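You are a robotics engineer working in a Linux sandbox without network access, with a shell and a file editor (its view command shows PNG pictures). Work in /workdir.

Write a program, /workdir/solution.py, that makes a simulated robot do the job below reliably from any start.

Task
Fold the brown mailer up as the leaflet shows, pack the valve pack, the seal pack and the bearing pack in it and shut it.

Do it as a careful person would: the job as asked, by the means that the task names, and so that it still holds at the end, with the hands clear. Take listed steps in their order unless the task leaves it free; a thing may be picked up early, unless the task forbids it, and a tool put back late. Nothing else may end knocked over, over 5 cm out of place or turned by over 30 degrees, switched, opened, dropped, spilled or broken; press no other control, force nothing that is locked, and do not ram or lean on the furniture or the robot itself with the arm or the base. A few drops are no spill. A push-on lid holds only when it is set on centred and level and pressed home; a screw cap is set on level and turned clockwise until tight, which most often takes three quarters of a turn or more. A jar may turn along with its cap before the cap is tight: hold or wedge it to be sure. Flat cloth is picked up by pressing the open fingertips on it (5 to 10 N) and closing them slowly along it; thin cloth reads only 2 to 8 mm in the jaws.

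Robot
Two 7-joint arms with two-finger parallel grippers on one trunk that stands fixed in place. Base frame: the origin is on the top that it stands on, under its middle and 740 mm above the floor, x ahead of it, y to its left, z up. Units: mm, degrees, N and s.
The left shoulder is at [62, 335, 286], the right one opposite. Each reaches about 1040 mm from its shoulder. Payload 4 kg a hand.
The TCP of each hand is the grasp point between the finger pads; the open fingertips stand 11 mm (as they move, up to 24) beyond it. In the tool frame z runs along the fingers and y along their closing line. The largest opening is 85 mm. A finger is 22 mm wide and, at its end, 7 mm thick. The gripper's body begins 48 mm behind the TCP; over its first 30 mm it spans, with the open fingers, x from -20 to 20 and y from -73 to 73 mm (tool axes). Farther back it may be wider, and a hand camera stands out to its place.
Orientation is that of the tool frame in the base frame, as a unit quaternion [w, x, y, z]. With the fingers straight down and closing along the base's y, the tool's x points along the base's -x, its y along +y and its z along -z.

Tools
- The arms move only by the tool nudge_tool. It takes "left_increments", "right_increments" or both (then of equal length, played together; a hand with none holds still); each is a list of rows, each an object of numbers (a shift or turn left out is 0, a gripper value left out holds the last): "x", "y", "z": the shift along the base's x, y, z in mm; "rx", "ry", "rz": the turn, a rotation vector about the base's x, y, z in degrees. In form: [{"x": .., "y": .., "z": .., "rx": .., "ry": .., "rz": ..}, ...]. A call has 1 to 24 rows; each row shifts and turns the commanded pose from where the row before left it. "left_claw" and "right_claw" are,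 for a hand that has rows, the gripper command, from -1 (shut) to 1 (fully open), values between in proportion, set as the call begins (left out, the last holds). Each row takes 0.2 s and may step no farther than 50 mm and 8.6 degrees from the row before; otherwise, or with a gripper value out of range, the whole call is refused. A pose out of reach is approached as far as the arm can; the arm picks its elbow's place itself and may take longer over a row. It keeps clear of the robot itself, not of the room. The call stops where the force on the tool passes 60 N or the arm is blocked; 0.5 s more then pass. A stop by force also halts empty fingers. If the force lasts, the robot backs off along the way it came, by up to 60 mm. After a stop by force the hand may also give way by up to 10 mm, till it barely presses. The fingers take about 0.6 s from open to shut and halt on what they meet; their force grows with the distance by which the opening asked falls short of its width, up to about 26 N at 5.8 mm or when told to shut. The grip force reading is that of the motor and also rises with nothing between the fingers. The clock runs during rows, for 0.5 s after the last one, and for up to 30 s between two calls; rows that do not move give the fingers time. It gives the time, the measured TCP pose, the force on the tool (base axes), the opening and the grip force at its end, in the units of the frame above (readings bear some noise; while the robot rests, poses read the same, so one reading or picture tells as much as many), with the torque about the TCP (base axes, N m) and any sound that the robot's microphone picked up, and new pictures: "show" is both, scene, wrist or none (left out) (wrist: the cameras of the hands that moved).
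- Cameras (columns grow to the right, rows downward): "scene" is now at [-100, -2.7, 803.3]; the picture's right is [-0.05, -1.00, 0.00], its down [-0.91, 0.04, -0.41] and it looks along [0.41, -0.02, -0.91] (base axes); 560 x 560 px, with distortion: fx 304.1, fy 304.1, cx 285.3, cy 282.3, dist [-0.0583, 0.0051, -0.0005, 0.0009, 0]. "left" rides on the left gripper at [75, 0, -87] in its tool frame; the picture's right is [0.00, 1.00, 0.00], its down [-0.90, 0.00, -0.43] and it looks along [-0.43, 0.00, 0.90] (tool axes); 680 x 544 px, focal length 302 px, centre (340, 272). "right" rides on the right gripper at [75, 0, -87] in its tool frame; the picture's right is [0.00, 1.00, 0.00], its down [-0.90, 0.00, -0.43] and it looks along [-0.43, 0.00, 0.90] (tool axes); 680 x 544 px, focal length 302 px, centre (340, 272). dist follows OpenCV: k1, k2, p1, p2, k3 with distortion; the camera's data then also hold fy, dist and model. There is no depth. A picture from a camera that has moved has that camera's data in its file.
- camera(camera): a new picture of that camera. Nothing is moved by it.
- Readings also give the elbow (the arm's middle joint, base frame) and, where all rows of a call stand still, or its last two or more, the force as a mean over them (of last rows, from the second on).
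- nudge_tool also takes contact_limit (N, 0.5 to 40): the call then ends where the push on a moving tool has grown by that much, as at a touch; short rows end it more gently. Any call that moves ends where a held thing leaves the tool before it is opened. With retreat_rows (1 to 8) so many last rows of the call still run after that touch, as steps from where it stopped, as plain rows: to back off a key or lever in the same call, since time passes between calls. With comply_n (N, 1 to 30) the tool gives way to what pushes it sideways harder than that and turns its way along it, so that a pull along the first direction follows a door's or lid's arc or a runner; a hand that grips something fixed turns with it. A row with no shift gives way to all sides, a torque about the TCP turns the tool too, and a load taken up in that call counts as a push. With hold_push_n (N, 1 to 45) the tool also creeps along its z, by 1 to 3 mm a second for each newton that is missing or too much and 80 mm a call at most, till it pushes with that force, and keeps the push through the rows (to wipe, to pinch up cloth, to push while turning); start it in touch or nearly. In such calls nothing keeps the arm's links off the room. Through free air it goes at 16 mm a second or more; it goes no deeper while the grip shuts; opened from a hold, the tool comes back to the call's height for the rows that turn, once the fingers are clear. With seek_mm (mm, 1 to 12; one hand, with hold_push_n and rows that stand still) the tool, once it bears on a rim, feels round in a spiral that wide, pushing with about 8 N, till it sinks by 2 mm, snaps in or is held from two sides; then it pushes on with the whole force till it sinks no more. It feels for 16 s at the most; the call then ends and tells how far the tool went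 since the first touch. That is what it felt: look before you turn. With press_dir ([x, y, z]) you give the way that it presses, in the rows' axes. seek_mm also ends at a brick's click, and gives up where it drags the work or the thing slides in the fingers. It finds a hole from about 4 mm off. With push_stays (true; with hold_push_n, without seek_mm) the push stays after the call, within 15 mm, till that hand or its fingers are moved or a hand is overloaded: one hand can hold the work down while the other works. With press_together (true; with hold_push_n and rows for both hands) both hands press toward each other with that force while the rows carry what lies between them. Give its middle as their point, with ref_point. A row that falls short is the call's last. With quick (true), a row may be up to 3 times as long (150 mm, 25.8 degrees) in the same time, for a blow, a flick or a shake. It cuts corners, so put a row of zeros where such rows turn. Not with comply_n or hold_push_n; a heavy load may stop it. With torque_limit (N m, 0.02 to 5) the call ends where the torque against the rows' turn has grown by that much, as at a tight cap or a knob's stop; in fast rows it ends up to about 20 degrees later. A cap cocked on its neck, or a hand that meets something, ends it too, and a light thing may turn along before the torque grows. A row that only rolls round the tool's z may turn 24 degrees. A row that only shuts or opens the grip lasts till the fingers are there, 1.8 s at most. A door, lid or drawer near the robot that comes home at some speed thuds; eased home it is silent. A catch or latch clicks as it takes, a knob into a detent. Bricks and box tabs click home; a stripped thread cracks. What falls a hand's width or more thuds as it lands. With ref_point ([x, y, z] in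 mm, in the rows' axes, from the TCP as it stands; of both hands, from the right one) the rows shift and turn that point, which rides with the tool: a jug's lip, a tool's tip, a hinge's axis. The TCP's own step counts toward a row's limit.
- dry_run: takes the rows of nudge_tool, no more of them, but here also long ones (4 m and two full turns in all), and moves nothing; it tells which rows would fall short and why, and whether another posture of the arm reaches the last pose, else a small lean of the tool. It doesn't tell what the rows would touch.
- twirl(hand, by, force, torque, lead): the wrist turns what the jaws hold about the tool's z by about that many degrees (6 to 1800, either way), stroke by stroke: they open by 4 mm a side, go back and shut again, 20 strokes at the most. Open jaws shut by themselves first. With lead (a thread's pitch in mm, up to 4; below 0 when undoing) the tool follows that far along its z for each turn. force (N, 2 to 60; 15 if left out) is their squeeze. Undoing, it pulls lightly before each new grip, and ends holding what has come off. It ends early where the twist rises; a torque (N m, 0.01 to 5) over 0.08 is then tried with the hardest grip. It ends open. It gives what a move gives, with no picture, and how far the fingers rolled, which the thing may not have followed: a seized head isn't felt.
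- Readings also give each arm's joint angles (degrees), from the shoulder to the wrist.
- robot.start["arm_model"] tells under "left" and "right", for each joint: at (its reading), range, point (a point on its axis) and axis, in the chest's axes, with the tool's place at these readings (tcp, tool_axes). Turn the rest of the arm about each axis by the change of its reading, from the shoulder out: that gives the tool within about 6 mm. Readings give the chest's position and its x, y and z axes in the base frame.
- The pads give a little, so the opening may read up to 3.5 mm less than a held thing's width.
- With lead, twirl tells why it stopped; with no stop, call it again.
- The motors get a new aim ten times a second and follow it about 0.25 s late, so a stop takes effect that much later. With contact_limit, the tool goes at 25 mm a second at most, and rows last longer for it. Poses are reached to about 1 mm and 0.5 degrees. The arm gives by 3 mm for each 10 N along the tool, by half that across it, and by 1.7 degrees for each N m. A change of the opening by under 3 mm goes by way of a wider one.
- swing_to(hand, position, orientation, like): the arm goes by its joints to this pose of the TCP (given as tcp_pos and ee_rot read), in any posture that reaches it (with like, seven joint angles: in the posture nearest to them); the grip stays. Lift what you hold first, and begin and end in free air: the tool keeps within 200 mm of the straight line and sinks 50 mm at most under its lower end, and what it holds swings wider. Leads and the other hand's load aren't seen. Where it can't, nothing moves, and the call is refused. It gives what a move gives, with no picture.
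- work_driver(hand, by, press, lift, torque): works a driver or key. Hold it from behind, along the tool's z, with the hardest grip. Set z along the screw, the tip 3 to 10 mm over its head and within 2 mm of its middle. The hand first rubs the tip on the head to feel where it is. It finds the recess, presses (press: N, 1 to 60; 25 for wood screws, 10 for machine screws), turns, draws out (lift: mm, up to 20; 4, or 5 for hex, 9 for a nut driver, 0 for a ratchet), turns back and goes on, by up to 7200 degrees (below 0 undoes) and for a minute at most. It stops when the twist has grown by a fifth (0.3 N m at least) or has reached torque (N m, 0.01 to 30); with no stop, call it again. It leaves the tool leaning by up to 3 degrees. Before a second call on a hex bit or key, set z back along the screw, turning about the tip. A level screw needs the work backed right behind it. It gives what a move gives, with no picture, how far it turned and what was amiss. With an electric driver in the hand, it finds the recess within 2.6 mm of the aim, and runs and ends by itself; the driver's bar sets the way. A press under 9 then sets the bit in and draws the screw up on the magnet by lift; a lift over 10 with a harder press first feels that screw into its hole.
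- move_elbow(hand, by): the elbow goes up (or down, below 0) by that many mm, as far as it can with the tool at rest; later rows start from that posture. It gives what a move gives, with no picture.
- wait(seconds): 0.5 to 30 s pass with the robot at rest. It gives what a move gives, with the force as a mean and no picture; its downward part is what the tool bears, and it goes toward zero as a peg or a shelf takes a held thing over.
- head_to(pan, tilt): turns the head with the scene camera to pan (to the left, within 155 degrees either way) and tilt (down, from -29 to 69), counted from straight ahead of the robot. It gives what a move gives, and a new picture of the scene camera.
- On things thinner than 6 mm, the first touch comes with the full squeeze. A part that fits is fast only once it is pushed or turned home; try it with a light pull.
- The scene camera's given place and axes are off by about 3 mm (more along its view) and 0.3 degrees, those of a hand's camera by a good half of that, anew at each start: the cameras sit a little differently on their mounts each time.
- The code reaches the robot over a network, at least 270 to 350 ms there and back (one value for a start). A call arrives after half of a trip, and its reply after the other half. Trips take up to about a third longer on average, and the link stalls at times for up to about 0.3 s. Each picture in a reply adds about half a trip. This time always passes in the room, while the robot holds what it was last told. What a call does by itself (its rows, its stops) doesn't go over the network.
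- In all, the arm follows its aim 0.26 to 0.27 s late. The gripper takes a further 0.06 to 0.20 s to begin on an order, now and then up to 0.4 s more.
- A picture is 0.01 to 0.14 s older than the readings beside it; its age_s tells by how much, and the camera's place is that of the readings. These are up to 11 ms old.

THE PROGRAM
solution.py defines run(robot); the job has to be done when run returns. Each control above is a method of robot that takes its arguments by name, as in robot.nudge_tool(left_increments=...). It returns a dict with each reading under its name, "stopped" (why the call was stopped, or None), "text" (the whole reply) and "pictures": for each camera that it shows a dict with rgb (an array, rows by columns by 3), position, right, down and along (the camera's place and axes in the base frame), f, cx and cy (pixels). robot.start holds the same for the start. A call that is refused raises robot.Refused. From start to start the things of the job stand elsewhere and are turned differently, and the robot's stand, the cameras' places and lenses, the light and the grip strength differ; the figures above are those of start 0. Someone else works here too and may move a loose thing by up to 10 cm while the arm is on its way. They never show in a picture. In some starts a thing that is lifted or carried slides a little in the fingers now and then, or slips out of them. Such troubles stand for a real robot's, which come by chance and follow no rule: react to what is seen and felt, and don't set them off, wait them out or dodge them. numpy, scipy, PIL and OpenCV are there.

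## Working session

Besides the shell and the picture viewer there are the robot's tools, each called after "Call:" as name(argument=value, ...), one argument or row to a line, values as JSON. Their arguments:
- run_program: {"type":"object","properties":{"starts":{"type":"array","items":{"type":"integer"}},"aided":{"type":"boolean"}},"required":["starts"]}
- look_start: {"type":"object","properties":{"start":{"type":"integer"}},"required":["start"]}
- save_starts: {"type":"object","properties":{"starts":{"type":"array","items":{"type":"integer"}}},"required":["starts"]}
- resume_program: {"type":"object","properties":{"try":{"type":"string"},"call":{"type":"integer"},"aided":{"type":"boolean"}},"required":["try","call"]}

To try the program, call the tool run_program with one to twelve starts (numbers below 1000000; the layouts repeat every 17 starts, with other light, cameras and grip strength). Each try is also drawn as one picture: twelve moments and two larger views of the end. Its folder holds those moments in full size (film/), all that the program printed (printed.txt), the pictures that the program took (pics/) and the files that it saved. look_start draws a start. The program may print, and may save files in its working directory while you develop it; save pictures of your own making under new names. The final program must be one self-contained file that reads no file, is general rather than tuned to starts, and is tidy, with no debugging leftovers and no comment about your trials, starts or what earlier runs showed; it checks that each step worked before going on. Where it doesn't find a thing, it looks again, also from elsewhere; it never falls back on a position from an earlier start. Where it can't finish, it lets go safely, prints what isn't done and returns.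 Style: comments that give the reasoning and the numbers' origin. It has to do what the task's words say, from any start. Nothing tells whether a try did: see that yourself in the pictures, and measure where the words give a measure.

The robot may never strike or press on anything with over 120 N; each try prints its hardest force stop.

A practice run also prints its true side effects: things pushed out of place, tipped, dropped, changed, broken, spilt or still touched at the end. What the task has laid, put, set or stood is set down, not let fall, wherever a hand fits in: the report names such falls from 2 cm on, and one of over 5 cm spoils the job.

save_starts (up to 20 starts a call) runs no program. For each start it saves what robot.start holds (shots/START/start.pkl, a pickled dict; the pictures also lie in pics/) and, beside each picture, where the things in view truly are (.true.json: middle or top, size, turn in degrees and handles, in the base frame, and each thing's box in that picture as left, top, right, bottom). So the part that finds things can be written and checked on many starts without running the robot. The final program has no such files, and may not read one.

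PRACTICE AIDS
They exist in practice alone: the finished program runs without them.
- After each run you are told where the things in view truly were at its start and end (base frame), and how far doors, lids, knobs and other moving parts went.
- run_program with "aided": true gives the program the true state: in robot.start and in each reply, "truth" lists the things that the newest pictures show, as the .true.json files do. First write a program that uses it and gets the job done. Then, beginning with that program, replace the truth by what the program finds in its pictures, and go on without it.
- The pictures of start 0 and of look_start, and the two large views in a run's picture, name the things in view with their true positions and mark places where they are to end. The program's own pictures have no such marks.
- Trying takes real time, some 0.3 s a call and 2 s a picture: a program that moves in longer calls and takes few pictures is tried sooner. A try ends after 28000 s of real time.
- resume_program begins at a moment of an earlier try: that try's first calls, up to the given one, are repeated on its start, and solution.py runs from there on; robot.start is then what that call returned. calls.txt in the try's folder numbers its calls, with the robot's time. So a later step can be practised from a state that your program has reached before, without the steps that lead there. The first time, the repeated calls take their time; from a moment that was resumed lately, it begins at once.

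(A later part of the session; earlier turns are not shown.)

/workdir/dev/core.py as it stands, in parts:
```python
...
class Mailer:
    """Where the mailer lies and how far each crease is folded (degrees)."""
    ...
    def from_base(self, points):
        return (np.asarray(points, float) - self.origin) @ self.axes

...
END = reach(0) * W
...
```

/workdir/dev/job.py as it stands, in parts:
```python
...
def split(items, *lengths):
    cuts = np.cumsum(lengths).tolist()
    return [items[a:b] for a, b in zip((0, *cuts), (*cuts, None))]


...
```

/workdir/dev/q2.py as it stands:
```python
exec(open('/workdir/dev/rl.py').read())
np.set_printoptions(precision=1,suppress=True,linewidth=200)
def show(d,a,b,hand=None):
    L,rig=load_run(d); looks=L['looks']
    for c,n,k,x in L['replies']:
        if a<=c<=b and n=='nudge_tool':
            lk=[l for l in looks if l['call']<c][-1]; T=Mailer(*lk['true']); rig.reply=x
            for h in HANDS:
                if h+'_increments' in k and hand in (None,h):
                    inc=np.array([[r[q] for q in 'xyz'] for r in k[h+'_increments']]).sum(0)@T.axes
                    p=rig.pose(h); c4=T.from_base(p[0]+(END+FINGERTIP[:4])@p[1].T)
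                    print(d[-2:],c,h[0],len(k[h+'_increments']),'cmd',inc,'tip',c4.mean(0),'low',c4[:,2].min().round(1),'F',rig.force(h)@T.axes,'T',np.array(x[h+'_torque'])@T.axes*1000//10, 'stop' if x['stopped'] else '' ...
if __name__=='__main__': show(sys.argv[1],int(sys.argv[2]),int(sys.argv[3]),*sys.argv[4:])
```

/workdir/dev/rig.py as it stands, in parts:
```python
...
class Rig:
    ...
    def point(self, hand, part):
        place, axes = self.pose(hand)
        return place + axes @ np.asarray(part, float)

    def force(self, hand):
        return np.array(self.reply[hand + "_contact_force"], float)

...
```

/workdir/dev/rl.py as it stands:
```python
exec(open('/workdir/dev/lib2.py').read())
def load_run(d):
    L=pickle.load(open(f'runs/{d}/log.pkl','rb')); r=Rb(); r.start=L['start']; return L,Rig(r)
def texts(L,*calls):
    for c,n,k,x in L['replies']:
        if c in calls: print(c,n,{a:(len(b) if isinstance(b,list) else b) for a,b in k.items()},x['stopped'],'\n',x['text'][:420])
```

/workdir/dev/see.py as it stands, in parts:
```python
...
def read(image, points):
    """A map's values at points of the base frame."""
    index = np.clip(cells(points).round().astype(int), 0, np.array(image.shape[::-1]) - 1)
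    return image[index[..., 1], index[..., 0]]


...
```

Call:
run_program(
  starts=[12,4,16,10,1,5],
  aided=true,
)

```text
start 12: the program ran to its end; ended at 409 s after 193 calls; force stops 0; side effects: none; picture: runs/049_start12/film.png
truly, at the start (base frame, mm): brown mailer middle [265.0, -62.0, 2.0], turned 105.0 degrees; valve pack middle [279.0, -392.0, 10.0], turned 102.0 degrees; brown mailer inside top [262.0, -63.0, 3.0], turned 105.0 degrees; seal pack middle [171.0, -310.0, 9.0], turned 112.0 degrees; bearing pack middle [71.0, 183.0, 9.0], turned 96.0 degrees; brown mailer left inner wall middle [320.0, -264.0, 2.0], turned to 0.0 degrees (shut 90.0, open 0.0); brown mailer front wall middle [360.0, -36.0, 2.0], turned to 0.0 degrees (shut 90.0, open 0.0); brown mailer left front ear middle [394.0, -167.0, 2.0], turned to -0.0 degrees (shut 90.0, open 0.0); brown mailer left wall top middle [311.0, -231.0, 2.0], turned to 0.0 degrees (shut 90.0, open 0.0); brown mailer left outer wall middle [302.0, -197.0, 2.0], turned to 0.0 degrees (shut 90.0, open 0.0); brown mailer right front ear middle [324.0, 93.0, 2.0], turned to -0.0 degrees (shut 90.0, open 0.0); brown mailer left back ear middle [207.0, -217.0, 2.0], turned to 0.0 degrees (shut 90.0, open 0.0)
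truly, at the end (base frame, mm): brown mailer middle [343.0, -12.0, 2.0], turned 90.0 degrees; valve pack middle [279.0, -392.0, 10.0], turned 102.0 degrees; brown mailer inside top [339.0, -12.0, 3.0], turned 90.0 degrees; seal pack middle [171.0, -310.0, 9.0], turned 112.0 degrees; bearing pack middle [71.0, 183.0, 9.0], turned 96.0 degrees; brown mailer left front ear middle [391.0, -124.0, 40.0], turned to 76.1 degrees (shut 90.0, open 0.0); brown mailer left lid wing middle [236.0, -132.0, 125.0], turned to 0.3 degrees (shut 90.0, open 0.0); brown mailer right front ear middle [393.0, 101.0, 39.0], turned to 74.5 degrees (shut 90.0, open 0.0); brown mailer right inner wall middle [344.0, 191.0, 20.0], turned to 38.2 degrees (shut 90.0, open 0.0); brown mailer right lid wing middle [237.0, 109.0, 125.0], turned to 0.5 degrees (shut 90.0, open 0.0); brown mailer left inner wall middle [342.0, -221.0, 2.0], turned to -0.0 degrees (shut 90.0, open 0.0); brown mailer left wall top middle [342.0, -187.0, 2.0], turned to -0.0 degrees (shut 90.0, open 0.0); brown mailer right wall top middle [344.0, 163.0, 2.0], turned to -1.6 degrees (shut 90.0, open 0.0); brown mailer left back ear middle [294.0, -122.0, 40.0], turned to 79.6 degrees (shut 90.0, open 0.0); brown mailer left outer wall middle [343.0, -152.0, 2.0], turned to 0.1 degrees (shut 90.0, open 0.0); brown mailer right back ear middle [295.0, 99.0, 40.0], turned to 78.6 degrees (shut 90.0, open 0.0)
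truly, parts that move: brown mailer left inner wall turns from 90 (shut) to 0 (open) degrees: 0 at the start, 0 to 0 on the way, -0 at the end; brown mailer front wall turns from 90 (shut) to 0 (open) degrees: 0 at the start, -38.6 to 136.8 on the way, 71.3 at the end; brown mailer left front ear turns from 90 (shut) to 0 (open) degrees: -0 at the start, -4.3 to 144.3 on the way, 76.1 at the end; brown mailer left wall top turns from 90 (shut) to 0 (open) degrees: 0 at the start, 0 to 0 on the way, -0 at the end; brown mailer left outer wall turns from 90 (shut) to 0 (open) degrees: 0 at the start, -1.7 to 0.2 on the way, 0.1 at the end; brown mailer right front ear turns from 90 (shut) to 0 (open) degrees: -0 at the start, -4.3 to 142.1 on the way, 74.5 at the end; brown mailer left back ear turns from 90 (shut) to 0 (open) degrees: 0 at the start, -0.7 to 150.7 on the way, 79.6 at the end; brown mailer right inner wall turns from 90 (shut) to 0 (open) degrees: 0 at the start, 0 to 102.1 on the way, 38.2 at the end
Stopped: the arms find no way to work together. Not done: raise the outer walls; roll the inner walls into their slots; pack the three packs; fold the lid's wings and tuck flap; shut the lid.
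fold_ear_fe+ fold_ear_be- fold_ear_fe- prise_i+ bend_outer_lifting_1 !!(the fingers missed the card)@187 bend_outer_lifting_1 !!(the arms find no way to work together)@191 [193 408s] cpu 110

start 4: the program ran to its end; ended at 744 s after 356 calls; force stops 0; side effects: spares mailer flap is still touched; picture: runs/049_start4/film.png
truly, at the start (base frame, mm): brown mailer middle [187.0, 92.0, 2.0], turned 100.0 degrees; valve pack middle [141.0, -209.0, 10.0], turned -161.0 degrees; brown mailer inside top [183.0, 92.0, 3.0], turned 100.0 degrees; seal pack middle [201.0, -358.0, 9.0], turned -116.0 degrees; bearing pack middle [213.0, 423.0, 9.0], turned -112.0 degrees; brown mailer left front ear middle [305.0, -24.0, 2.0], turned to -0.0 degrees (shut 90.0, open 0.0); brown mailer left inner wall middle [222.0, -114.0, 2.0], turned to 0.0 degrees (shut 90.0, open 0.0); brown mailer left wall top middle [216.0, -80.0, 2.0], turned to 0.0 degrees (shut 90.0, open 0.0); brown mailer right front ear middle [260.0, 241.0, 2.0], turned to -0.0 degrees (shut 90.0, open 0.0); brown mailer left outer wall middle [211.0, -46.0, 2.0], turned to 0.0 degrees (shut 90.0, open 0.0); brown mailer front wall middle [283.0, 109.0, 2.0], turned to 0.0 degrees (shut 90.0, open 0.0); brown mailer right outer wall middle [163.0, 230.0, 2.0], turned to 0.0 degrees (shut 90.0, open 0.0); brown mailer right wall top middle [157.0, 265.0, 2.0], turned to 0.0 degrees (shut 90.0, open 0.0); brown mailer right inner wall middle [152.0, 298.0, 2.0], turned to 0.0 degrees (shut 90.0, open 0.0); brown mailer left back ear middle [114.0, -57.0, 2.0], turned to 0.0 degrees (shut 90.0, open 0.0)
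truly, at the end (base frame, mm): brown mailer middle [523.0, -245.0, 38.0], turned 64.0 degrees; valve pack middle [486.0, -275.0, 56.0], turned 153.0 degrees; brown mailer inside top [520.0, -244.0, 41.0], turned 64.0 degrees; seal pack middle [528.0, -162.0, 52.0], turned 153.0 degrees; bearing pack middle [508.0, -219.0, 53.0], turned 153.0 degrees; brown mailer tuck flap middle [466.0, -206.0, 271.0], turned to 6.9 degrees (shut 90.0, open 0.0); brown mailer lid middle [470.0, -213.0, 178.0], turned to -15.2 degrees (shut 90.0, open 0.0); brown mailer left lid wing middle [417.0, -321.0, 185.0], turned to -0.5 degrees (shut 90.0, open 0.0); brown mailer right lid wing middle [532.0, -138.0, 178.0], turned to 94.9 degrees (shut 90.0, open 0.0); brown mailer back wall middle [470.0, -217.0, 83.0], turned to 87.8 degrees (shut 90.0, open 0.0); brown mailer left wall top middle [489.0, -343.0, 105.0], turned to 86.2 degrees (shut 90.0, open 0.0); brown mailer left inner wall middle [485.0, -338.0, 74.0], turned to 93.1 degrees (shut 90.0, open 0.0); brown mailer left outer wall middle [481.0, -344.0, 74.0], turned to 89.5 degrees (shut 90.0, open 0.0); brown mailer right wall top middle [581.0, -154.0, 96.0], turned to 78.7 degrees (shut 90.0, open 0.0); brown mailer right inner wall middle [574.0, -156.0, 67.0], turned to 100.5 degrees (shut 90.0, open 0.0); brown mailer right outer wall middle [577.0, -150.0, 65.0], turned to 89.6 degrees (shut 90.0, open 0.0)
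truly, parts that move: brown mailer left front ear turns from 90 (shut) to 0 (open) degrees: -0 at the start, -3.2 to 145.4 on the way, 89.5 at the end; brown mailer left inner wall turns from 90 (shut) to 0 (open) degrees: 0 at the start, 0 to 134.6 on the way, 93.1 at the end; brown mailer left wall top turns from 90 (shut) to 0 (open) degrees: 0 at the start, -1.6 to 87.7 on the way, 86.2 at the end; brown mailer right front ear turns from 90 (shut) to 0 (open) degrees: -0 at the start, -3.2 to 142.7 on the way, 89.6 at the end; brown mailer left outer wall turns from 90 (shut) to 0 (open) degrees: 0 at the start, -2.2 to 94 on the way, 89.5 at the end; brown mailer front wall turns from 90 (shut) to 0 (open) degrees: 0 at the start, -39 to 136.1 on the way, 84.5 at the end; brown mailer right outer wall turns from 90 (shut) to 0 (open) degrees: 0 at the start, -2 to 95.9 on the way, 89.6 at the end; brown mailer right wall top turns from 90 (shut) to 0 (open) degrees: 0 at the start, -1.3 to 80.4 on the way, 78.7 at the end
Stopped: the arms find no way to work together. Not done: fold the lid's wings and tuck flap; shut the lid.
roll_1 roll_-1 carry_valve_berths carry_seal_berths carry_bearing_berths fold_wing_1 fold_wing_-1 !!(the arms find no way to work together)@355 [356 744s] cpu 157

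start 16: the program ran to its end; ended at 280 s after 151 calls; force stops 2, the hardest at 60 N; side effects: none; picture: runs/049_start16/film.png
truly, at the start (base frame, mm): brown mailer middle [249.0, -282.0, 2.0], turned 110.0 degrees; valve pack middle [200.0, -694.0, 10.0], turned 46.0 degrees; brown mailer inside top [245.0, -284.0, 3.0], turned 110.0 degrees; seal pack middle [29.0, -637.0, 9.0], turned 75.0 degrees; bearing pack middle [257.0, 51.0, 9.0], turned 77.0 degrees; brown mailer left inner wall middle [322.0, -478.0, 2.0], turned to 0.0 degrees (shut 90.0, open 0.0); brown mailer left wall top middle [310.0, -446.0, 2.0], turned to 0.0 degrees (shut 90.0, open 0.0); brown mailer left outer wall middle [298.0, -413.0, 2.0], turned to 0.0 degrees (shut 90.0, open 0.0); brown mailer right front ear middle [293.0, -122.0, 2.0], turned to -0.0 degrees (shut 90.0, open 0.0); brown mailer left front ear middle [387.0, -375.0, 2.0], turned to -0.0 degrees (shut 90.0, open 0.0); brown mailer left back ear middle [205.0, -442.0, 2.0], turned to 0.0 degrees (shut 90.0, open 0.0); brown mailer right wall top middle [188.0, -118.0, 2.0], turned to 0.0 degrees (shut 90.0, open 0.0); brown mailer right inner wall middle [176.0, -86.0, 2.0], turned to 0.0 degrees (shut 90.0, open 0.0); brown mailer right outer wall middle [200.0, -151.0, 2.0], turned to 0.0 degrees (shut 90.0, open 0.0); brown mailer front wall middle [341.0, -248.0, 2.0], turned to 0.0 degrees (shut 90.0, open 0.0); brown mailer left lid wing middle [107.0, -463.0, 2.0], turned to 0.0 degrees (shut 90.0, open 0.0)
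truly, at the end (base frame, mm): brown mailer middle [220.0, -304.0, 2.0], turned 111.0 degrees; valve pack middle [200.0, -694.0, 10.0], turned 46.0 degrees; brown mailer inside top [217.0, -305.0, 3.0], turned 111.0 degrees; seal pack middle [29.0, -637.0, 9.0], turned 75.0 degrees; bearing pack middle [319.0, -598.0, 9.0], turned -45.0 degrees; brown mailer front wall middle [310.0, -269.0, 12.0], turned to 18.8 degrees (shut 90.0, open 0.0); brown mailer left front ear middle [358.0, -395.0, 11.0], turned to 0.0 degrees (shut 90.0, open 0.0); brown mailer right front ear middle [260.0, -143.0, 11.0], turned to 0.0 degrees (shut 90.0, open 0.0); brown mailer left outer wall middle [271.0, -434.0, 2.0], turned to 0.1 degrees (shut 90.0, open 0.0); brown mailer left wall top middle [284.0, -466.0, 2.0], turned to -0.0 degrees (shut 90.0, open 0.0); brown mailer right outer wall middle [169.0, -173.0, 2.0], turned to 0.0 degrees (shut 90.0, open 0.0); brown mailer left inner wall middle [296.0, -498.0, 2.0], turned to 0.0 degrees (shut 90.0, open 0.0); brown mailer right wall top middle [157.0, -141.0, 2.0], turned to -0.0 degrees (shut 90.0, open 0.0); brown mailer right inner wall middle [144.0, -109.0, 2.0], turned to -0.0 degrees (shut 90.0, open 0.0); brown mailer back wall middle [129.0, -339.0, 2.0], turned to 0.0 degrees (shut 90.0, open 0.0)
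truly, parts that move: brown mailer left inner wall turns from 90 (shut) to 0 (open) degrees: 0 at the start, 0 to 0 on the way, 0 at the end; brown mailer left wall top turns from 90 (shut) to 0 (open) degrees: 0 at the start, 0 to 0 on the way, -0 at the end; brown mailer left outer wall turns from 90 (shut) to 0 (open) degrees: 0 at the start, 0 to 0.1 on the way, 0.1 at the end; brown mailer right front ear turns from 90 (shut) to 0 (open) degrees: -0 at the start, -0 to -0 on the way, 0 at the end; brown mailer left front ear turns from 90 (shut) to 0 (open) degrees: -0 at the start, -0 to -0 on the way, 0 at the end; brown mailer left back ear turns from 90 (shut) to 0 (open) degrees: 0 at the start, 0 to 0 on the way, 0 at the end; brown mailer right wall top turns from 90 (shut) to 0 (open) degrees: 0 at the start, 0 to 0 on the way, -0 at the end; brown mailer right inner wall turns from 90 (shut) to 0 (open) degrees: 0 at the start, 0 to 0 on the way, -0 at the end
Stopped: the long walls do not come up. Not done: raise the front and back walls; fold the ears in; raise the outer walls; roll the inner walls into their slots; pack the three packs; fold the lid's wings and tuck flap; shut the lid.
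!!(no edge was felt)@95 prise_front !!(no edge was felt)@104 prise_front !!(no edge was felt)@113 prise_front !!(no edge was felt)@122 prise_front [151 280s] cpu 87

start 10: the program ran to its end; ended at 405 s after 186 calls; force stops 1, the hardest at 60 N; side effects: none; picture: runs/049_start10/film.png
truly, at the start (base frame, mm): brown mailer middle [185.0, -153.0, 2.0], turned -85.0 degrees; valve pack middle [43.0, 184.0, 10.0], turned -47.0 degrees; brown mailer inside top [189.0, -153.0, 3.0], turned -85.0 degrees; seal pack middle [245.0, 156.0, 9.0], turned 175.0 degrees; bearing pack middle [254.0, -447.0, 9.0], turned -15.0 degrees; brown mailer left lid wing middle [370.0, -16.0, 2.0], turned to 0.0 degrees (shut 90.0, open 0.0); brown mailer lid middle [379.0, -136.0, 2.0], turned to -0.0 degrees (shut 90.0, open 0.0); brown mailer left back ear middle [270.0, -11.0, 2.0], turned to 0.0 degrees (shut 90.0, open 0.0); brown mailer tuck flap middle [472.0, -128.0, 2.0], turned to -0.0 degrees (shut 90.0, open 0.0); brown mailer back wall middle [283.0, -145.0, 2.0], turned to -0.0 degrees (shut 90.0, open 0.0); brown mailer left outer wall middle [173.0, -14.0, 2.0], turned to 0.0 degrees (shut 90.0, open 0.0); brown mailer right lid wing middle [391.0, -256.0, 2.0], turned to 0.0 degrees (shut 90.0, open 0.0); leaflet middle [602.0, -231.0, 133.0], turned -93.0 degrees; brown mailer left wall top middle [170.0, 21.0, 2.0], turned to 0.0 degrees (shut 90.0, open 0.0); brown mailer left inner wall middle [167.0, 55.0, 2.0], turned to 0.0 degrees (shut 90.0, open 0.0); brown mailer right back ear middle [294.0, -279.0, 2.0], turned to 0.0 degrees (shut 90.0, open 0.0)
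truly, at the end (base frame, mm): brown mailer middle [340.0, 137.0, 5.0], turned 90.0 degrees; valve pack middle [414.0, 460.0, 10.0], turned 20.0 degrees; brown mailer inside top [336.0, 137.0, 6.0], turned 90.0 degrees; seal pack middle [573.0, 174.0, 9.0], turned 163.0 degrees; bearing pack middle [254.0, -447.0, 9.0], turned -15.0 degrees; leaflet middle [602.0, -231.0, 133.0], turned -93.0 degrees; brown mailer right front ear middle [431.0, 270.0, 29.0], turned to -21.3 degrees (shut 90.0, open 0.0); brown mailer front wall middle [422.0, 137.0, 34.0], turned to 58.9 degrees (shut 90.0, open 0.0); brown mailer right outer wall middle [340.0, 277.0, 6.0], turned to -0.0 degrees (shut 90.0, open 0.0); brown mailer right wall top middle [340.0, 312.0, 7.0], turned to -0.1 degrees (shut 90.0, open 0.0); brown mailer right inner wall middle [340.0, 346.0, 7.0], turned to -0.0 degrees (shut 90.0, open 0.0); brown mailer left inner wall middle [341.0, -72.0, 3.0], turned to 0.0 degrees (shut 90.0, open 0.0); brown mailer left front ear middle [422.0, 2.0, 32.0], turned to 0.1 degrees (shut 90.0, open 0.0); brown mailer right back ear middle [243.0, 271.0, 4.0], turned to 0.0 degrees (shut 90.0, open 0.0); brown mailer back wall middle [242.0, 137.0, 3.0], turned to 1.1 degrees (shut 90.0, open 0.0); brown mailer left wall top middle [341.0, -38.0, 3.0], turned to 0.0 degrees (shut 90.0, open 0.0)
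truly, parts that move: brown mailer left lid wing turns from 90 (shut) to 0 (open) degrees: 0 at the start, 0 to 0.6 on the way, 0.6 at the end; brown mailer lid turns from 90 (shut) to 0 (open) degrees: -0 at the start, -0.1 to 0.1 on the way, 0.1 at the end; brown mailer left back ear turns from 90 (shut) to 0 (open) degrees: 0 at the start, 0 to 0.7 on the way, 0.7 at the end; brown mailer tuck flap turns from 90 (shut) to 0 (open) degrees: -0 at the start, -0 to 0.1 on the way, 0.1 at the end; brown mailer back wall turns from 90 (shut) to 0 (open) degrees: -0 at the start, -0 to 1.3 on the way, 1.1 at the end; brown mailer left outer wall turns from 90 (shut) to 0 (open) degrees: 0 at the start, 0 to 0.4 on the way, 0.2 at the end; brown mailer right lid wing turns from 90 (shut) to 0 (open) degrees: 0 at the start, 0 to 0.2 on the way, 0.2 at the end; brown mailer left wall top turns from 90 (shut) to 0 (open) degrees: 0 at the start, 0 to 0 on the way, 0 at the end
Stopped: the long walls do not come up. Not done: raise the front and back walls; fold the ears in; raise the outer walls; roll the inner walls into their slots; pack the three packs; fold the lid's wings and tuck flap; shut the lid.
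prise_front prise_front prise_front haul drag tip_floor !!(an arm was stopped on its way)@180 !!(an arm was stopped on its way)@180 [186 405s] cpu 146

start 1: the program ran to its end; ended at 270 s after 133 calls; force stops 1, the hardest at 60 N; side effects: none; picture: runs/049_start1/film.png
truly, at the start (base frame, mm): brown mailer middle [286.0, 82.0, 2.0], turned 69.0 degrees; valve pack middle [309.0, -263.0, 10.0], turned 145.0 degrees; brown mailer inside top [282.0, 84.0, 3.0], turned 69.0 degrees; seal pack middle [124.0, -247.0, 9.0], turned -170.0 degrees; bearing pack middle [226.0, 462.0, 9.0], turned -44.0 degrees; brown mailer right front ear middle [426.0, 172.0, 2.0], turned to -0.0 degrees (shut 90.0, open 0.0); brown mailer right inner wall middle [363.0, 277.0, 2.0], turned to 0.0 degrees (shut 90.0, open 0.0); brown mailer right wall top middle [350.0, 245.0, 2.0], turned to 0.0 degrees (shut 90.0, open 0.0); brown mailer right outer wall middle [337.0, 213.0, 2.0], turned to 0.0 degrees (shut 90.0, open 0.0); brown mailer front wall middle [377.0, 47.0, 2.0], turned to 0.0 degrees (shut 90.0, open 0.0); brown mailer left front ear middle [327.0, -79.0, 2.0], turned to -0.0 degrees (shut 90.0, open 0.0); brown mailer right back ear middle [245.0, 243.0, 2.0], turned to 0.0 degrees (shut 90.0, open 0.0); brown mailer left outer wall middle [235.0, -48.0, 2.0], turned to 0.0 degrees (shut 90.0, open 0.0); brown mailer left wall top middle [222.0, -80.0, 2.0], turned to 0.0 degrees (shut 90.0, open 0.0); brown mailer left inner wall middle [210.0, -112.0, 2.0], turned to 0.0 degrees (shut 90.0, open 0.0); brown mailer back wall middle [195.0, 118.0, 2.0], turned to -0.0 degrees (shut 90.0, open 0.0)
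truly, at the end (base frame, mm): brown mailer middle [219.0, 110.0, 2.0], turned 71.0 degrees; valve pack middle [379.0, -372.0, 10.0], turned 172.0 degrees; brown mailer inside top [215.0, 111.0, 3.0], turned 71.0 degrees; seal pack middle [124.0, -247.0, 9.0], turned -170.0 degrees; bearing pack middle [226.0, 462.0, 9.0], turned -44.0 degrees; brown mailer right front ear middle [355.0, 205.0, 2.0], turned to 0.0 degrees (shut 90.0, open 0.0); brown mailer right inner wall middle [288.0, 307.0, 2.0], turned to -0.0 degrees (shut 90.0, open 0.0); brown mailer right wall top middle [277.0, 275.0, 2.0], turned to 0.0 degrees (shut 90.0, open 0.0); brown mailer right outer wall middle [265.0, 242.0, 2.0], turned to 0.0 degrees (shut 90.0, open 0.0); brown mailer front wall middle [311.0, 78.0, 2.0], turned to 0.1 degrees (shut 90.0, open 0.0); brown mailer left front ear middle [266.0, -49.0, 2.0], turned to 0.0 degrees (shut 90.0, open 0.0); brown mailer right back ear middle [172.0, 269.0, 2.0], turned to 0.0 degrees (shut 90.0, open 0.0); brown mailer left inner wall middle [150.0, -88.0, 2.0], turned to -0.0 degrees (shut 90.0, open 0.0); brown mailer back wall middle [126.0, 142.0, 2.0], turned to -0.0 degrees (shut 90.0, open 0.0); brown mailer left wall top middle [161.0, -55.0, 2.0], turned to -0.0 degrees (shut 90.0, open 0.0)
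truly, parts that move: brown mailer right front ear turns from 90 (shut) to 0 (open) degrees: -0 at the start, -0 to -0 on the way, 0 at the end; brown mailer right inner wall turns from 90 (shut) to 0 (open) degrees: 0 at the start, 0 to 0 on the way, -0 at the end; brown mailer right wall top turns from 90 (shut) to 0 (open) degrees: 0 at the start, 0 to 0 on the way, 0 at the end; brown mailer right outer wall turns from 90 (shut) to 0 (open) degrees: 0 at the start, 0 to 0.2 on the way, 0 at the end; brown mailer front wall turns from 90 (shut) to 0 (open) degrees: 0 at the start, 0 to 0.5 on the way, 0.1 at the end; brown mailer left front ear turns from 90 (shut) to 0 (open) degrees: -0 at the start, -0 to -0 on the way, 0 at the end; brown mailer right back ear turns from 90 (shut) to 0 (open) degrees: 0 at the start, 0 to 0 on the way, 0 at the end; brown mailer left outer wall turns from 90 (shut) to 0 (open) degrees: 0 at the start, 0 to 0.1 on the way, 0 at the end
Stopped: the long walls do not come up. Not done: raise the front and back walls; fold the ears in; raise the outer walls; roll the inner walls into their slots; pack the three packs; fold the lid's wings and tuck flap; shut the lid.
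prise_front !!(no edge was felt)@101 prise_front !!(no edge was felt)@110 prise_front !!(no edge was felt)@119 prise_front !!(no edge was felt)@128 [133 270s] cpu 93

start 5: the program ran to its end; ended at 238 s after 97 calls; force stops 0; side effects: none; picture: runs/049_start5/film.png
truly, at the start (base frame, mm): brown mailer middle [253.0, 398.0, 2.0], turned -160.0 degrees; valve pack middle [508.0, 626.0, 10.0], turned -87.0 degrees; brown mailer inside top [254.0, 394.0, 3.0], turned -160.0 degrees; seal pack middle [574.0, 382.0, 9.0], turned -91.0 degrees; bearing pack middle [90.0, 158.0, 9.0], turned 1.0 degrees; leaflet middle [526.0, 15.0, 133.0], turned -129.0 degrees; brown mailer left wall top middle [417.0, 457.0, 2.0], turned to 0.0 degrees (shut 90.0, open 0.0); brown mailer left inner wall middle [450.0, 469.0, 2.0], turned to 0.0 degrees (shut 90.0, open 0.0); brown mailer left outer wall middle [385.0, 445.0, 2.0], turned to 0.0 degrees (shut 90.0, open 0.0); brown mailer tuck flap middle [351.0, 128.0, 2.0], turned to -0.0 degrees (shut 90.0, open 0.0); brown mailer left back ear middle [413.0, 353.0, 2.0], turned to 0.0 degrees (shut 90.0, open 0.0); brown mailer left front ear middle [347.0, 535.0, 2.0], turned to -0.0 degrees (shut 90.0, open 0.0); brown mailer lid middle [319.0, 215.0, 2.0], turned to -0.0 degrees (shut 90.0, open 0.0); brown mailer left lid wing middle [433.0, 254.0, 2.0], turned to 0.0 degrees (shut 90.0, open 0.0); brown mailer back wall middle [286.0, 306.0, 2.0], turned to -0.0 degrees (shut 90.0, open 0.0); brown mailer front wall middle [220.0, 490.0, 2.0], turned to 0.0 degrees (shut 90.0, open 0.0)
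truly, at the end (base frame, mm): brown mailer middle [329.0, 374.0, 3.0], turned 152.0 degrees; valve pack middle [508.0, 626.0, 10.0], turned -87.0 degrees; brown mailer inside top [327.0, 370.0, 4.0], turned 152.0 degrees; seal pack middle [633.0, 397.0, 9.0], turned -173.0 degrees; bearing pack middle [154.0, -77.0, 9.0], turned 103.0 degrees; brown mailer left lid wing middle [383.0, 214.0, 121.0], turned to 0.6 degrees (shut 90.0, open 0.0); brown mailer tuck flap middle [260.0, 238.0, 206.0], turned to -0.0 degrees (shut 90.0, open 0.0); brown mailer lid middle [276.0, 270.0, 121.0], turned to -0.0 degrees (shut 90.0, open 0.0); brown mailer left back ear middle [412.0, 242.0, 29.0], turned to 0.2 degrees (shut 90.0, open 0.0); leaflet middle [526.0, 15.0, 133.0], turned -129.0 degrees; brown mailer left wall top middle [484.0, 292.0, 2.0], turned to 0.0 degrees (shut 90.0, open 0.0); brown mailer left outer wall middle [453.0, 309.0, 2.0], turned to 0.7 degrees (shut 90.0, open 0.0); brown mailer left inner wall middle [514.0, 276.0, 2.0], turned to 0.0 degrees (shut 90.0, open 0.0); brown mailer left front ear middle [487.0, 384.0, 27.0], turned to -0.0 degrees (shut 90.0, open 0.0); brown mailer back wall middle [292.0, 304.0, 32.0], turned to 67.1 degrees (shut 90.0, open 0.0); brown mailer right lid wing middle [169.0, 326.0, 124.0], turned to 0.7 degrees (shut 90.0, open 0.0)
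truly, parts that move: brown mailer left wall top turns from 90 (shut) to 0 (open) degrees: 0 at the start, 0 to 0 on the way, 0 at the end; brown mailer left inner wall turns from 90 (shut) to 0 (open) degrees: 0 at the start, 0 to 0 on the way, 0 at the end; brown mailer left outer wall turns from 90 (shut) to 0 (open) degrees: 0 at the start, -2.6 to 0.8 on the way, 0.7 at the end; brown mailer tuck flap turns from 90 (shut) to 0 (open) degrees: -0 at the start, -0 to -0 on the way, -0 at the end; brown mailer left back ear turns from 90 (shut) to 0 (open) degrees: 0 at the start, -0.5 to 0.2 on the way, 0.2 at the end; brown mailer left front ear turns from 90 (shut) to 0 (open) degrees: -0 at the start, -0 to -0 on the way, -0 at the end; brown mailer lid turns from 90 (shut) to 0 (open) degrees: -0 at the start, -0 to 4.3 on the way, -0 at the end; brown mailer left lid wing turns from 90 (shut) to 0 (open) degrees: 0 at the start, 0 to 0.7 on the way, 0.6 at the end
Stopped: no arm can move the mailer. Not done: raise the front and back walls; fold the ears in; raise the outer walls; roll the inner walls into their slots; pack the three packs; fold the lid's wings and tuck flap; shut the lid.
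carry_seal_spare_places carry_bearing_spare_places prise_front haul drag tip_floor haul !!(no arm can move the mailer)@95 [97 238s] cpu 96
```

```bash
cd /workdir; cat mock/batch.out; awk '/prise front/{f=1} f' runs/049_start1/log.txt | cut -c1-175 | head -42; python3 dev/q2.py 049_start1 30 46
```

```text
start 8: WALLS BOX valve-IN seal-sp seal-IN bearing-IN FLAPS shut [206 618s] cpu 69
start 0: seal-sp WALLS BOX valve-IN seal-IN bearing-IN FLAPS shut [206 622s] cpu 68
start 3: valve-sp seal-sp WALLS BOX valve-IN seal-IN bearing-IN FLAPS shut [217 644s] cpu 63
start 5: valve-sp seal-sp bearing-sp prise_front haul drag haul drag tip_floor drag BOX valve-IN seal-IN bearing-IN FLAPS shut [223 652s] cpu 96
start 6: valve-sp seal-sp swing prise_front haul drag haul drag tip_floor !!(the other hand cannot leave the lid)@61 !!(the other hand cannot leave the lid)@61 haul drag BOX valve-IN seal-IN bearing-IN FLAPS shut [228 690s] cpu 127
start 7: valve-sp seal-sp bearing-sp WALLS BOX valve-IN seal-IN bearing-IN FLAPS shut [220 645s] cpu 65
start 11: bearing-sp WALLS BOX valve-IN seal-IN bearing-IN FLAPS shut [209 634s] cpu 67
start 13: seal-sp bearing-sp WALLS BOX valve-IN seal-IN bearing-IN FLAPS shut [215 636s] cpu 84
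start 15: valve-sp seal-sp WALLS BOX valve-IN seal-IN bearing-IN FLAPS shut [216 644s] cpu 67
prise front [27 91s]
    [28 101s] l[  22. -147.   15.] F[-0.2  0.8  0.5] w0.0 r[-155. -204.  167.] F[ 0.   1.1 -0.3] w0.1
    [29 106s] r[ 31.  52. 177.] F[0.5 0.1 1.2] w0.1
    [30 108s] r[31. 51. 16.] F[-0.4 -0.1 -0.2] w0.1
  way[30 108s] 17 left lean(15,-0,-v)@[  23. -148.   15.] hold lean(-12,-0,+v)@[30. 52.  6.]
  look[33 109s] (286,82,69) shift 1 edges 329 stray 0.029 n1 cpu 0.5  | err 1.1
    [34 112s] r[30. 52.  6.] F[ 0.1  0.7 -0.2] w0.1
    [35 114s] r[30. 52.  3.] F[-12.1  -0.2  38.6] w0.1
  look[38 115s] (286,82,69) shift 0 edges 323 stray 0.028 n1 cpu 0.6  | err 1.8
    [39 118s] l[  24. -147.    3.] F[-0.1 -0.7  0.3] w0.0
    [40 121s] l[  23. -140.    4.] F[-0.1 -0.6 -0.8] w0.0 stopped in row 7 (left hand): the force on the tool changed by as much as was asked; the commanded pose now li
    [41 122s] l[  25. -139.    2.] F[-0.8 -0.2 -0.3] w0.0 stopped in row 5 (right hand): the force on the tool passed its limit at 60 N (the readings are from after the
  !! Slip stopped in row 5 (right hand): the force on the tool passed its limit at 60 N (the readings are from after the stop); the commanded pose is now the measured one [41 
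  look[44 124s] (285,85,69) shift 3 edges 306 stray 0.026 n2 cpu 1.3 front=0 | err 1.0
prise front [44 124s]
    [45 130s] l[  21. -147.   15.] F[ 0.1  0.1 -0.7] w0.0
  way[45 130s] 34 left lean(15,-0,-v)@[  23. -148.   15.] hold lean(-12,-0,+v)@[30. 52.  6.]
  look[48 131s] (285,85,69) shift 0 edges 317 stray 0.026 n1 cpu 0.6  | err 0.9
    [49 134s] l[  24. -147.    3.] F[0.1 0.5 0.8] w0.0
    [50 136s] l[  23. -138.    3.] F[-0.4  0.4 -0.2] w0.0 stopped in row 7 (left hand): the force on the tool changed by as much as was asked; the commanded pose now li
    [51 139s] l[  23. -132.    1.] F[-0.4 -1.8  2.3] w0.0
    [52 140s] l[  23. -126.    1.] F[ 0.9 -0.5  3.2] w0.0
    [53 142s] l[  23. -121.    1.] F[ 1.  -1.8  2.9] w0.0
    [54 143s] l[  23. -116.    1.] F[-0.2 -1.1  2.4] w0.0
    [55 147s] l[ 24. -52.  56.] F[0.9 0.2 0.3] w0.0
    [56 148s] l[ 23. -74.  70.] F[0.4 0.3 1.2] w0.0
  look[59 150s] (261,94,69) shift 26 edges 332 stray 0.024 n2 cpu 1.4 front=-0 | err 0.5
prise front [59 150s]
    [60 155s] l[  23. -147.   14.] F[ 0.1  0.1 -0.2] w0.0
  way[60 155s] 34 left lean(15,-0,-v)@[  23. -148.   15.] hold lean(-12,-0,+v)@[30. 52.  6.]
  look[63 157s] (261,94,69) shift 0 edges 307 stray 0.024 n1 cpu 0.6  | err 0.5
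    [64 160s] l[  23. -146.    3.] F[ 0.3 -0.3  0.3] w0.0
    [65 162s] l[  22. -135.    3.] F[ 0.7 -0.9 -0.3] w0.0
  !! Slip no edge was felt [65 162s]
  look[68 164s] (256,96,69) shift 5 edges 301 stray 0.023 n2 cpu 1.2 front=0 | err 0.9
prise front [68 164s]
    [69 169s] l[  23. -149.   15.] F[ 0.1 -0.1  0.1] w0.0
  way[69 169s] 34 left lean(15,-0,-v)@[  23. -148.   15.] hold lean(-12,-0,+v)@[30. 52.  6.]
  look[72 171s] (256,96,69) shift 0 edges 304 stray 0.023 n1 cpu 0.6  | err 0.9
    [73 174s] l[  23. -146.    2.] F[-0.   0.4 -1. ] w0.0
    [74 176s] l[  23. -135.    3.] F[ 0.5 -0.7  0.5] w0.0
  !! Slip no edge was felt [74 176s]
t1 30 r 4 cmd [   0.    0. -160.] tip [31.5 50.4 15.9] low 14.3 F [-0.4 -0.1 -0.2] T [ 2. -3.  5.] 
t1 34 r 1 cmd [ -1.2   1.4 -10.3] tip [30.  52.   5.7] low 4.0 F [ 0.1  0.7 -0.2] T [ 0.  1. -1.] 
t1 35 r 5 cmd [0. 0. 0.] tip [30.4 51.6  2.6] low 1.0 F [-12.1  -0.1  38.6] T [-7. 17. -2.] 
t1 39 l 1 cmd [  0.    0.4 -12.1] tip [  21.5 -147.6    2.6] low 0.6 F [-0.1 -0.7  0.3] T [ 3. -1.  3.] 
t1 40 l 7 cmd [-0.8 12.6  0.1] tip [  20.6 -140.8    4. ] low 2.0 F [-0.1 -0.6 -0.8] T [-2.  0.  0.] stop
t1 41 l 5 cmd [ 0.3  8.  -3.2] tip [  22.7 -139.     2. ] low -0.2 F [-0.8 -0.2 -0.3] T [-1. -5.  0.] stop
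t1 45 l 1 cmd [ 0.4 -7.2 13. ] tip [  20.2 -147.4   14.9] low 12.9 F [ 0.1  0.1 -0.7] T [0. 0. 0.] 
```

```bash
cd /workdir; awk '/prise front/{f=1} f' runs/049_start16/log.txt | cut -c1-175 | head -48
```

```text
prise front [27 88s]
    [28 96s] r[  36. -149.   16.] F[-1.1  1.1  0. ] w0.0 l[ 51. -57. 123.] F[-0.1 -0.6 -0.2] w0.0
    elbow [29 98s] right 95 -> 41 1.8s tool 0.2 
    [30 100s] l[29. 53. 21.] F[ 0.1 -1.1  0.8] w0.0
  way[30 100s] 6 right lean(-28,-0,-v)@[  37. -148.   17.] hold lean(22,-0,+u)@[30. 52.  8.]
  look[33 102s] (248,-283,110) shift 1 edges 235 stray 0.033 n1 cpu 0.5  | err 1.8
    [34 104s] l[30. 51.  8.] F[ 0.2 -0.4  1.4] w0.0
    [35 106s] l[29. 52.  6.] F[16.8 -2.7 38.6] w0.0
  look[38 108s] (249,-284,110) shift 1 edges 241 stray 0.031 n1 cpu 0.5  | err 1.9
    [39 110s] r[  37. -146.    5.] F[-0.2  0.2 -0.3] w0.0
    [40 112s] r[  37. -141.    4.] F[-0.1 -0.5  0.5] w0.0 stopped in row 6 (right hand): the force on the tool changed by as much as was asked; the commanded pose now l
    [41 114s] r[  34. -140.    3.] F[ -2.3 -10.3  -0.1] w0.0
    [42 115s] r[  35. -138.    3.] F[0.4 0.5 0.3] w0.0 stopped in row 2 (left hand): the force on the tool passed its limit at 60 N (the readings are from after the 
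  !! Slip stopped in row 2 (left hand): the force on the tool passed its limit at 60 N (the readings are from after the stop); the commanded pose is now the measured one [42 1
  look[45 117s] (245,-289,111) shift 7 edges 239 stray 0.030 n2 cpu 1.3 front=0 | err 2.2
prise front [45 117s]
    [46 122s] r[  37. -149.   16.] F[ 0.5 -0.2 -0.4] w0.0
  way[46 122s] 17 right lean(-28,-0,-v)@[  37. -148.   17.] hold lean(22,-0,+u)@[30. 52.  8.]
  look[49 123s] (245,-289,111) shift 0 edges 241 stray 0.031 n1 cpu 0.7  | err 2.3
    [50 126s] r[  36. -146.    4.] F[ 0.4  0.5 -0.5] w0.0
    [51 128s] r[  37. -135.    5.] F[-0.1  0.6  0. ] w0.0
  !! Slip no edge was felt [51 128s]
  look[54 130s] (245,-289,111) shift 0 edges 241 stray 0.031 n2 cpu 1.3 front=-0 | err 2.6
prise front [54 130s]
    [55 134s] r[  36. -148.   19.] F[-0.4 -0.6  0.6] w0.0
  way[55 134s] 17 right lean(-28,-0,-v)@[  37. -148.   17.] hold lean(22,-0,+u)@[30. 52.  8.]
  look[58 136s] (245,-290,111) shift 0 edges 247 stray 0.032 n1 cpu 0.6  | err 2.8
    [59 138s] r[  36. -147.    3.] F[-0.  -0.3 -0.6] w0.0
    [60 141s] r[  38. -135.    5.] F[ 0.2 -1.  -0.1] w0.0
  !! Slip no edge was felt [60 141s]
  look[63 142s] (240,-292,111) shift 7 edges 235 stray 0.032 n2 cpu 1.3 front=0 | err 2.4
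prise front [63 142s]
    [64 147s] l[34. 42. 32.] F[ 1.1  0.2 -0.1] w0.0
    [65 148s] r[  38. -147.   16.] F[-0.5  0.3  0. ] w0.0 l[29. 36. 18.] F[0.1 0.3 0.3] w0.0
  way[65 148s] 10 right lean(-28,-0,-v)@[  37. -148.   17.] hold lean(22,-0,+u)@[30. 35.  8.]
  look[68 149s] (239,-292,111) shift 1 edges 241 stray 0.031 n1 cpu 0.6  | err 1.8
    [69 152s] l[30. 35. 10.] F[-0.2  1.4 -0.1] w0.0
    [70 154s] l[30. 35.  7.] F[14.5 -2.4 36.7] w0.0
  look[73 155s] (239,-293,111) shift 1 edges 229 stray 0.031 n1 cpu 0.6  | err 2.4
    [74 158s] r[  37. -147.    4.] F[-0.1  0.7 -0.2] w0.0
    [75 160s] r[  36. -141.    5.] F[0.3 0.1 0.5] w0.0 stopped in row 7 (right hand): the force on the tool changed by as much as was asked; the commanded pose now l
    [76 162s] r[  34. -139.    3.] F[-0.3 -7.7  0.3] w0.0
    [77 164s] r[  33. -137.    3.] F[-0.8  0.1 -0.3] w0.0 stopped in row 3 (left hand): the force on the tool passed its limit at 60 N (the readings are from after the 
  !! Slip stopped in row 3 (left hand): the force on the tool passed its limit at 60 N (the readings are from after the stop); the commanded pose is now the measured one [77 1
  look[80 165s] (235,-298,111) shift 7 edges 233 stray 0.032 n2 cpu 1.2 front=0 | err 1.1
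prise front [80 165s]
    [81 170s] r[  37. -148.   17.] F[-1.2 -0.8 -0.5] w0.0
  way[81 170s] 18 right lean(-28,-0,-v)@[  37. -148.   17.] hold lean(22,-0,+u)@[30. 35.  8.]
```

```bash
cd /workdir; cat > dev/q5.py <<'EOF'
exec(open('/workdir/dev/rl.py').read())
np.set_printoptions(precision=1,suppress=True,linewidth=200)
d,a,b,h=sys.argv[1:5]
L,rig=load_run(d); looks=L['looks']
for c,n,k,x in L['replies']:
    if int(a)<=c<=int(b) and n!='camera':
        lk=[l for l in looks if l['call']<c][-1]; T=Mailer(*lk['true']); rig.reply=x
        print(c,n[:5],[q[0] for q in k if 'incr' in q],round(x['time_s']),'tip',T.from_base(rig.point(h,END)),'F',rig.force(h)@T.axes,'T',np.array(x[h+'_torque'])@T.axes*10,np.array(x[h+'_joint angles']).round(),(x['stopped'] or '')[:0])
EOF
python3 dev/q5.py 049_start1 34 42 right; python3 dev/q5.py 049_start16 34 43 left;python3 dev/q5.py 049_start16 70 77 left; python3 - <<'EOF'
exec(open('/workdir/dev/rl.py').read())
L,rig=load_run('049_start1')
for c,n,k,x in L['replies']:
    if c in (35,41): print(x['stopped'], [l for l in x['text'].split('\n') if not l.startswith(('left_','right_','chest','head'))])
EOF
grep -h "60 N" -B12 runs/049_start10/log.txt | cut -c1-170
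```

```text
34 nudge ['r'] 112 tip [30.  52.   5.7] F [ 0.1  0.7 -0.2] T [ 0.1  0.1 -0.1] [ 59.  41. -12. 110.  22.  18.  71.] 
35 nudge ['r'] 114 tip [30.4 51.6  2.6] F [-12.1  -0.1  38.6] T [-0.7  1.8 -0.2] [ 60.  42. -11. 111.  23.  17.  71.] 
36 head_ [] 115 tip [29.4 51.2  2.6] F [-11.6  -0.7  38.2] T [-1.1  1.6 -0.8] [ 60.  42. -11. 111.  23.  17.  71.] 
39 nudge ['l'] 118 tip [29.7 51.2  2.6] F [-12.4  -0.4  38.2] T [-0.6  1.8 -0.5] [ 60.  42. -11. 111.  23.  17.  71.] 
40 nudge ['l'] 121 tip [29.8 51.2  2.6] F [-13.3  -0.3  38.1] T [-0.8  1.9 -0.7] [ 60.  42. -11. 111.  23.  17.  71.] 
41 nudge ['l'] 122 tip [31.1 52.4  3.4] F [-2.1  0.1  3.8] T [-0.2  0.2 -0.1] [ 60.  42. -11. 111.  23.  17.  71.] 
42 head_ [] 124 tip [29.6 50.8  3.4] F [-1.9 -0.7  3.1] T [-0.2  0.2 -0.2] [ 60.  41. -11. 111.  23.  17.  71.] 
34 nudge ['l'] 104 tip [29.1 52.6  8.3] F [ 0.2 -0.4  1.4] T [ 0.1  0.1 -0.1] [ 77.  47.  -5.  96.  26.  16. 147.] 
35 nudge ['l'] 106 tip [28.1 52.8  6.3] F [16.8 -2.6 38.6] T [-0.8 -4.4 -0.2] [ 77.  48.  -4.  97.  26.  15. 147.] 
36 head_ [] 108 tip [29.  52.5  6.3] F [15.9 -2.3 39.2] T [-0.2 -4.5  0.4] [ 77.  48.  -4.  97.  26.  15. 147.] 
39 nudge ['r'] 110 tip [28.6 52.6  6.3] F [16.1 -2.1 37.9] T [-0.6 -4.8  0.1] [ 77.  48.  -4.  97.  26.  15. 147.] 
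40 nudge ['r'] 112 tip [28.3 52.6  6.3] F [14.6 -2.2 38.5] T [-0.7 -4.1 -0.3] [ 77.  48.  -4.  97.  26.  15. 147.] 
41 nudge ['r'] 114 tip [26.2 53.6  6.6] F [12.  -0.4 37.6] T [-0.1 -3.1  0.3] [ 78.  48.  -4.  97.  26.  14. 146.] 
42 nudge ['r'] 115 tip [26.5 53.7  7.3] F [ 0.8 -0.3  1.2] T [-0.  -0.1  0. ] [ 78.  48.  -4.  97.  27.  14. 146.] 
43 head_ [] 117 tip [30.7 48.8  7.2] F [-0.7  0.2  1.5] T [-0.1  0.   0. ] [ 78.  48.  -3.  97.  27.  14. 146.] 
70 nudge ['l'] 154 tip [28.8 35.8  6.6] F [14.5 -2.5 36.7] T [-0.4 -3.8  0. ] [ 76.  48.  -5.  96.  28.  15. 145.] 
71 head_ [] 155 tip [28.7 35.8  6.6] F [14.9 -3.  38.2] T [-0.5 -4.   0.1] [ 76.  48.  -5.  96.  28.  15. 145.] 
74 nudge ['r'] 158 tip [28.5 35.9  6.6] F [13.8 -2.3 38.3] T [-1.  -4.  -0.4] [ 76.  48.  -5.  96.  28.  15. 145.] 
75 nudge ['r'] 160 tip [27.6 36.4  6.4] F [13.1 -2.  37.4] T [-0.6 -3.7 -0.4] [ 76.  48.  -5.  96.  28.  15. 145.] 
76 nudge ['r'] 162 tip [25.5 38.1  6.4] F [10.8 -2.3 37. ] T [-0.4 -3.4 -0.1] [ 76.  48.  -5.  96.  28.  14. 145.] 
77 nudge ['r'] 164 tip [25.2 39.8  7.2] F [1.1 0.6 3.8] T [-0.1 -0.5  0. ] [ 76.  48.  -5.  96.  28.  14. 144.] 
None ['time_s: 114.0', "right joints allow a turn about the tool's z of: [330.0, -150.0]"]
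stopped in row 5 (right hand): the force on the tool passed its limit at 60 N (the readings are from after the stop); the commanded pose is now the measured one ['time_s: 122.5', "left joints allow a turn about the tool's z of: [240.0, -170.0]", 'stops so far: 1, the hardest at 60 N', 'stopped in row 5 (right hand): the force on the tool passed its limit at 60 N (the readings are from after the stop); the commanded pose is now the measured one']
  way[91 238s] 30 left lean(-28,-0,+v)@[ -23. -148.   17.] hold lean(22,-0,+v)@[-30.  52.   7.]
  look[94 240s] (160,12,190) shift 0 edges 256 stray 0.022 n1 cpu 0.6  | err 1.4
    [95 243s] l[ -24. -146.    4.] F[ 0.3 -0.1  0.3] w0.4
    [96 245s] l[ -23. -135.    5.] F[-0.1 -1.2 -0.3] w0.4
  !! Slip no edge was felt [96 245s]
  look[99 247s] (160,12,190) shift 0 edges 244 stray 0.020 n2 cpu 1.3 front=-0 | err 1.3
prise front [99 247s]
    [100 252s] l[ -24. -148.   17.] F[-0.3  0.7 -0.3] w0.4
  way[100 252s] 30 left lean(-28,-0,+v)@[ -23. -148.   17.] hold lean(22,-0,+v)@[-30.  52.   7.]
  look[103 253s] (160,12,190) shift 0 edges 261 stray 0.022 n1 cpu 0.6  | err 1.4
    [104 256s] l[ -23. -147.    4.] F[-0.9  0.4  0.1] w0.4
    [105 258s] l[ -23. -140.    4.] F[ 0.1 -1.  -1.2] w0.4 stopped in row 6 (left hand): the force on the tool changed by as much as was asked; the commanded pose now li
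    [106 260s] l[ -22. -139.    3.] F[-0.8 -0.4 -0.5] w0.4 stopped in row 5 (right hand): the force on the tool passed its limit at 60 N (the readings are from after the
  !! Slip stopped in row 5 (right hand): the force on the tool passed its limit at 60 N (the readings are from after the stop); the commanded pose is now the measured one
```

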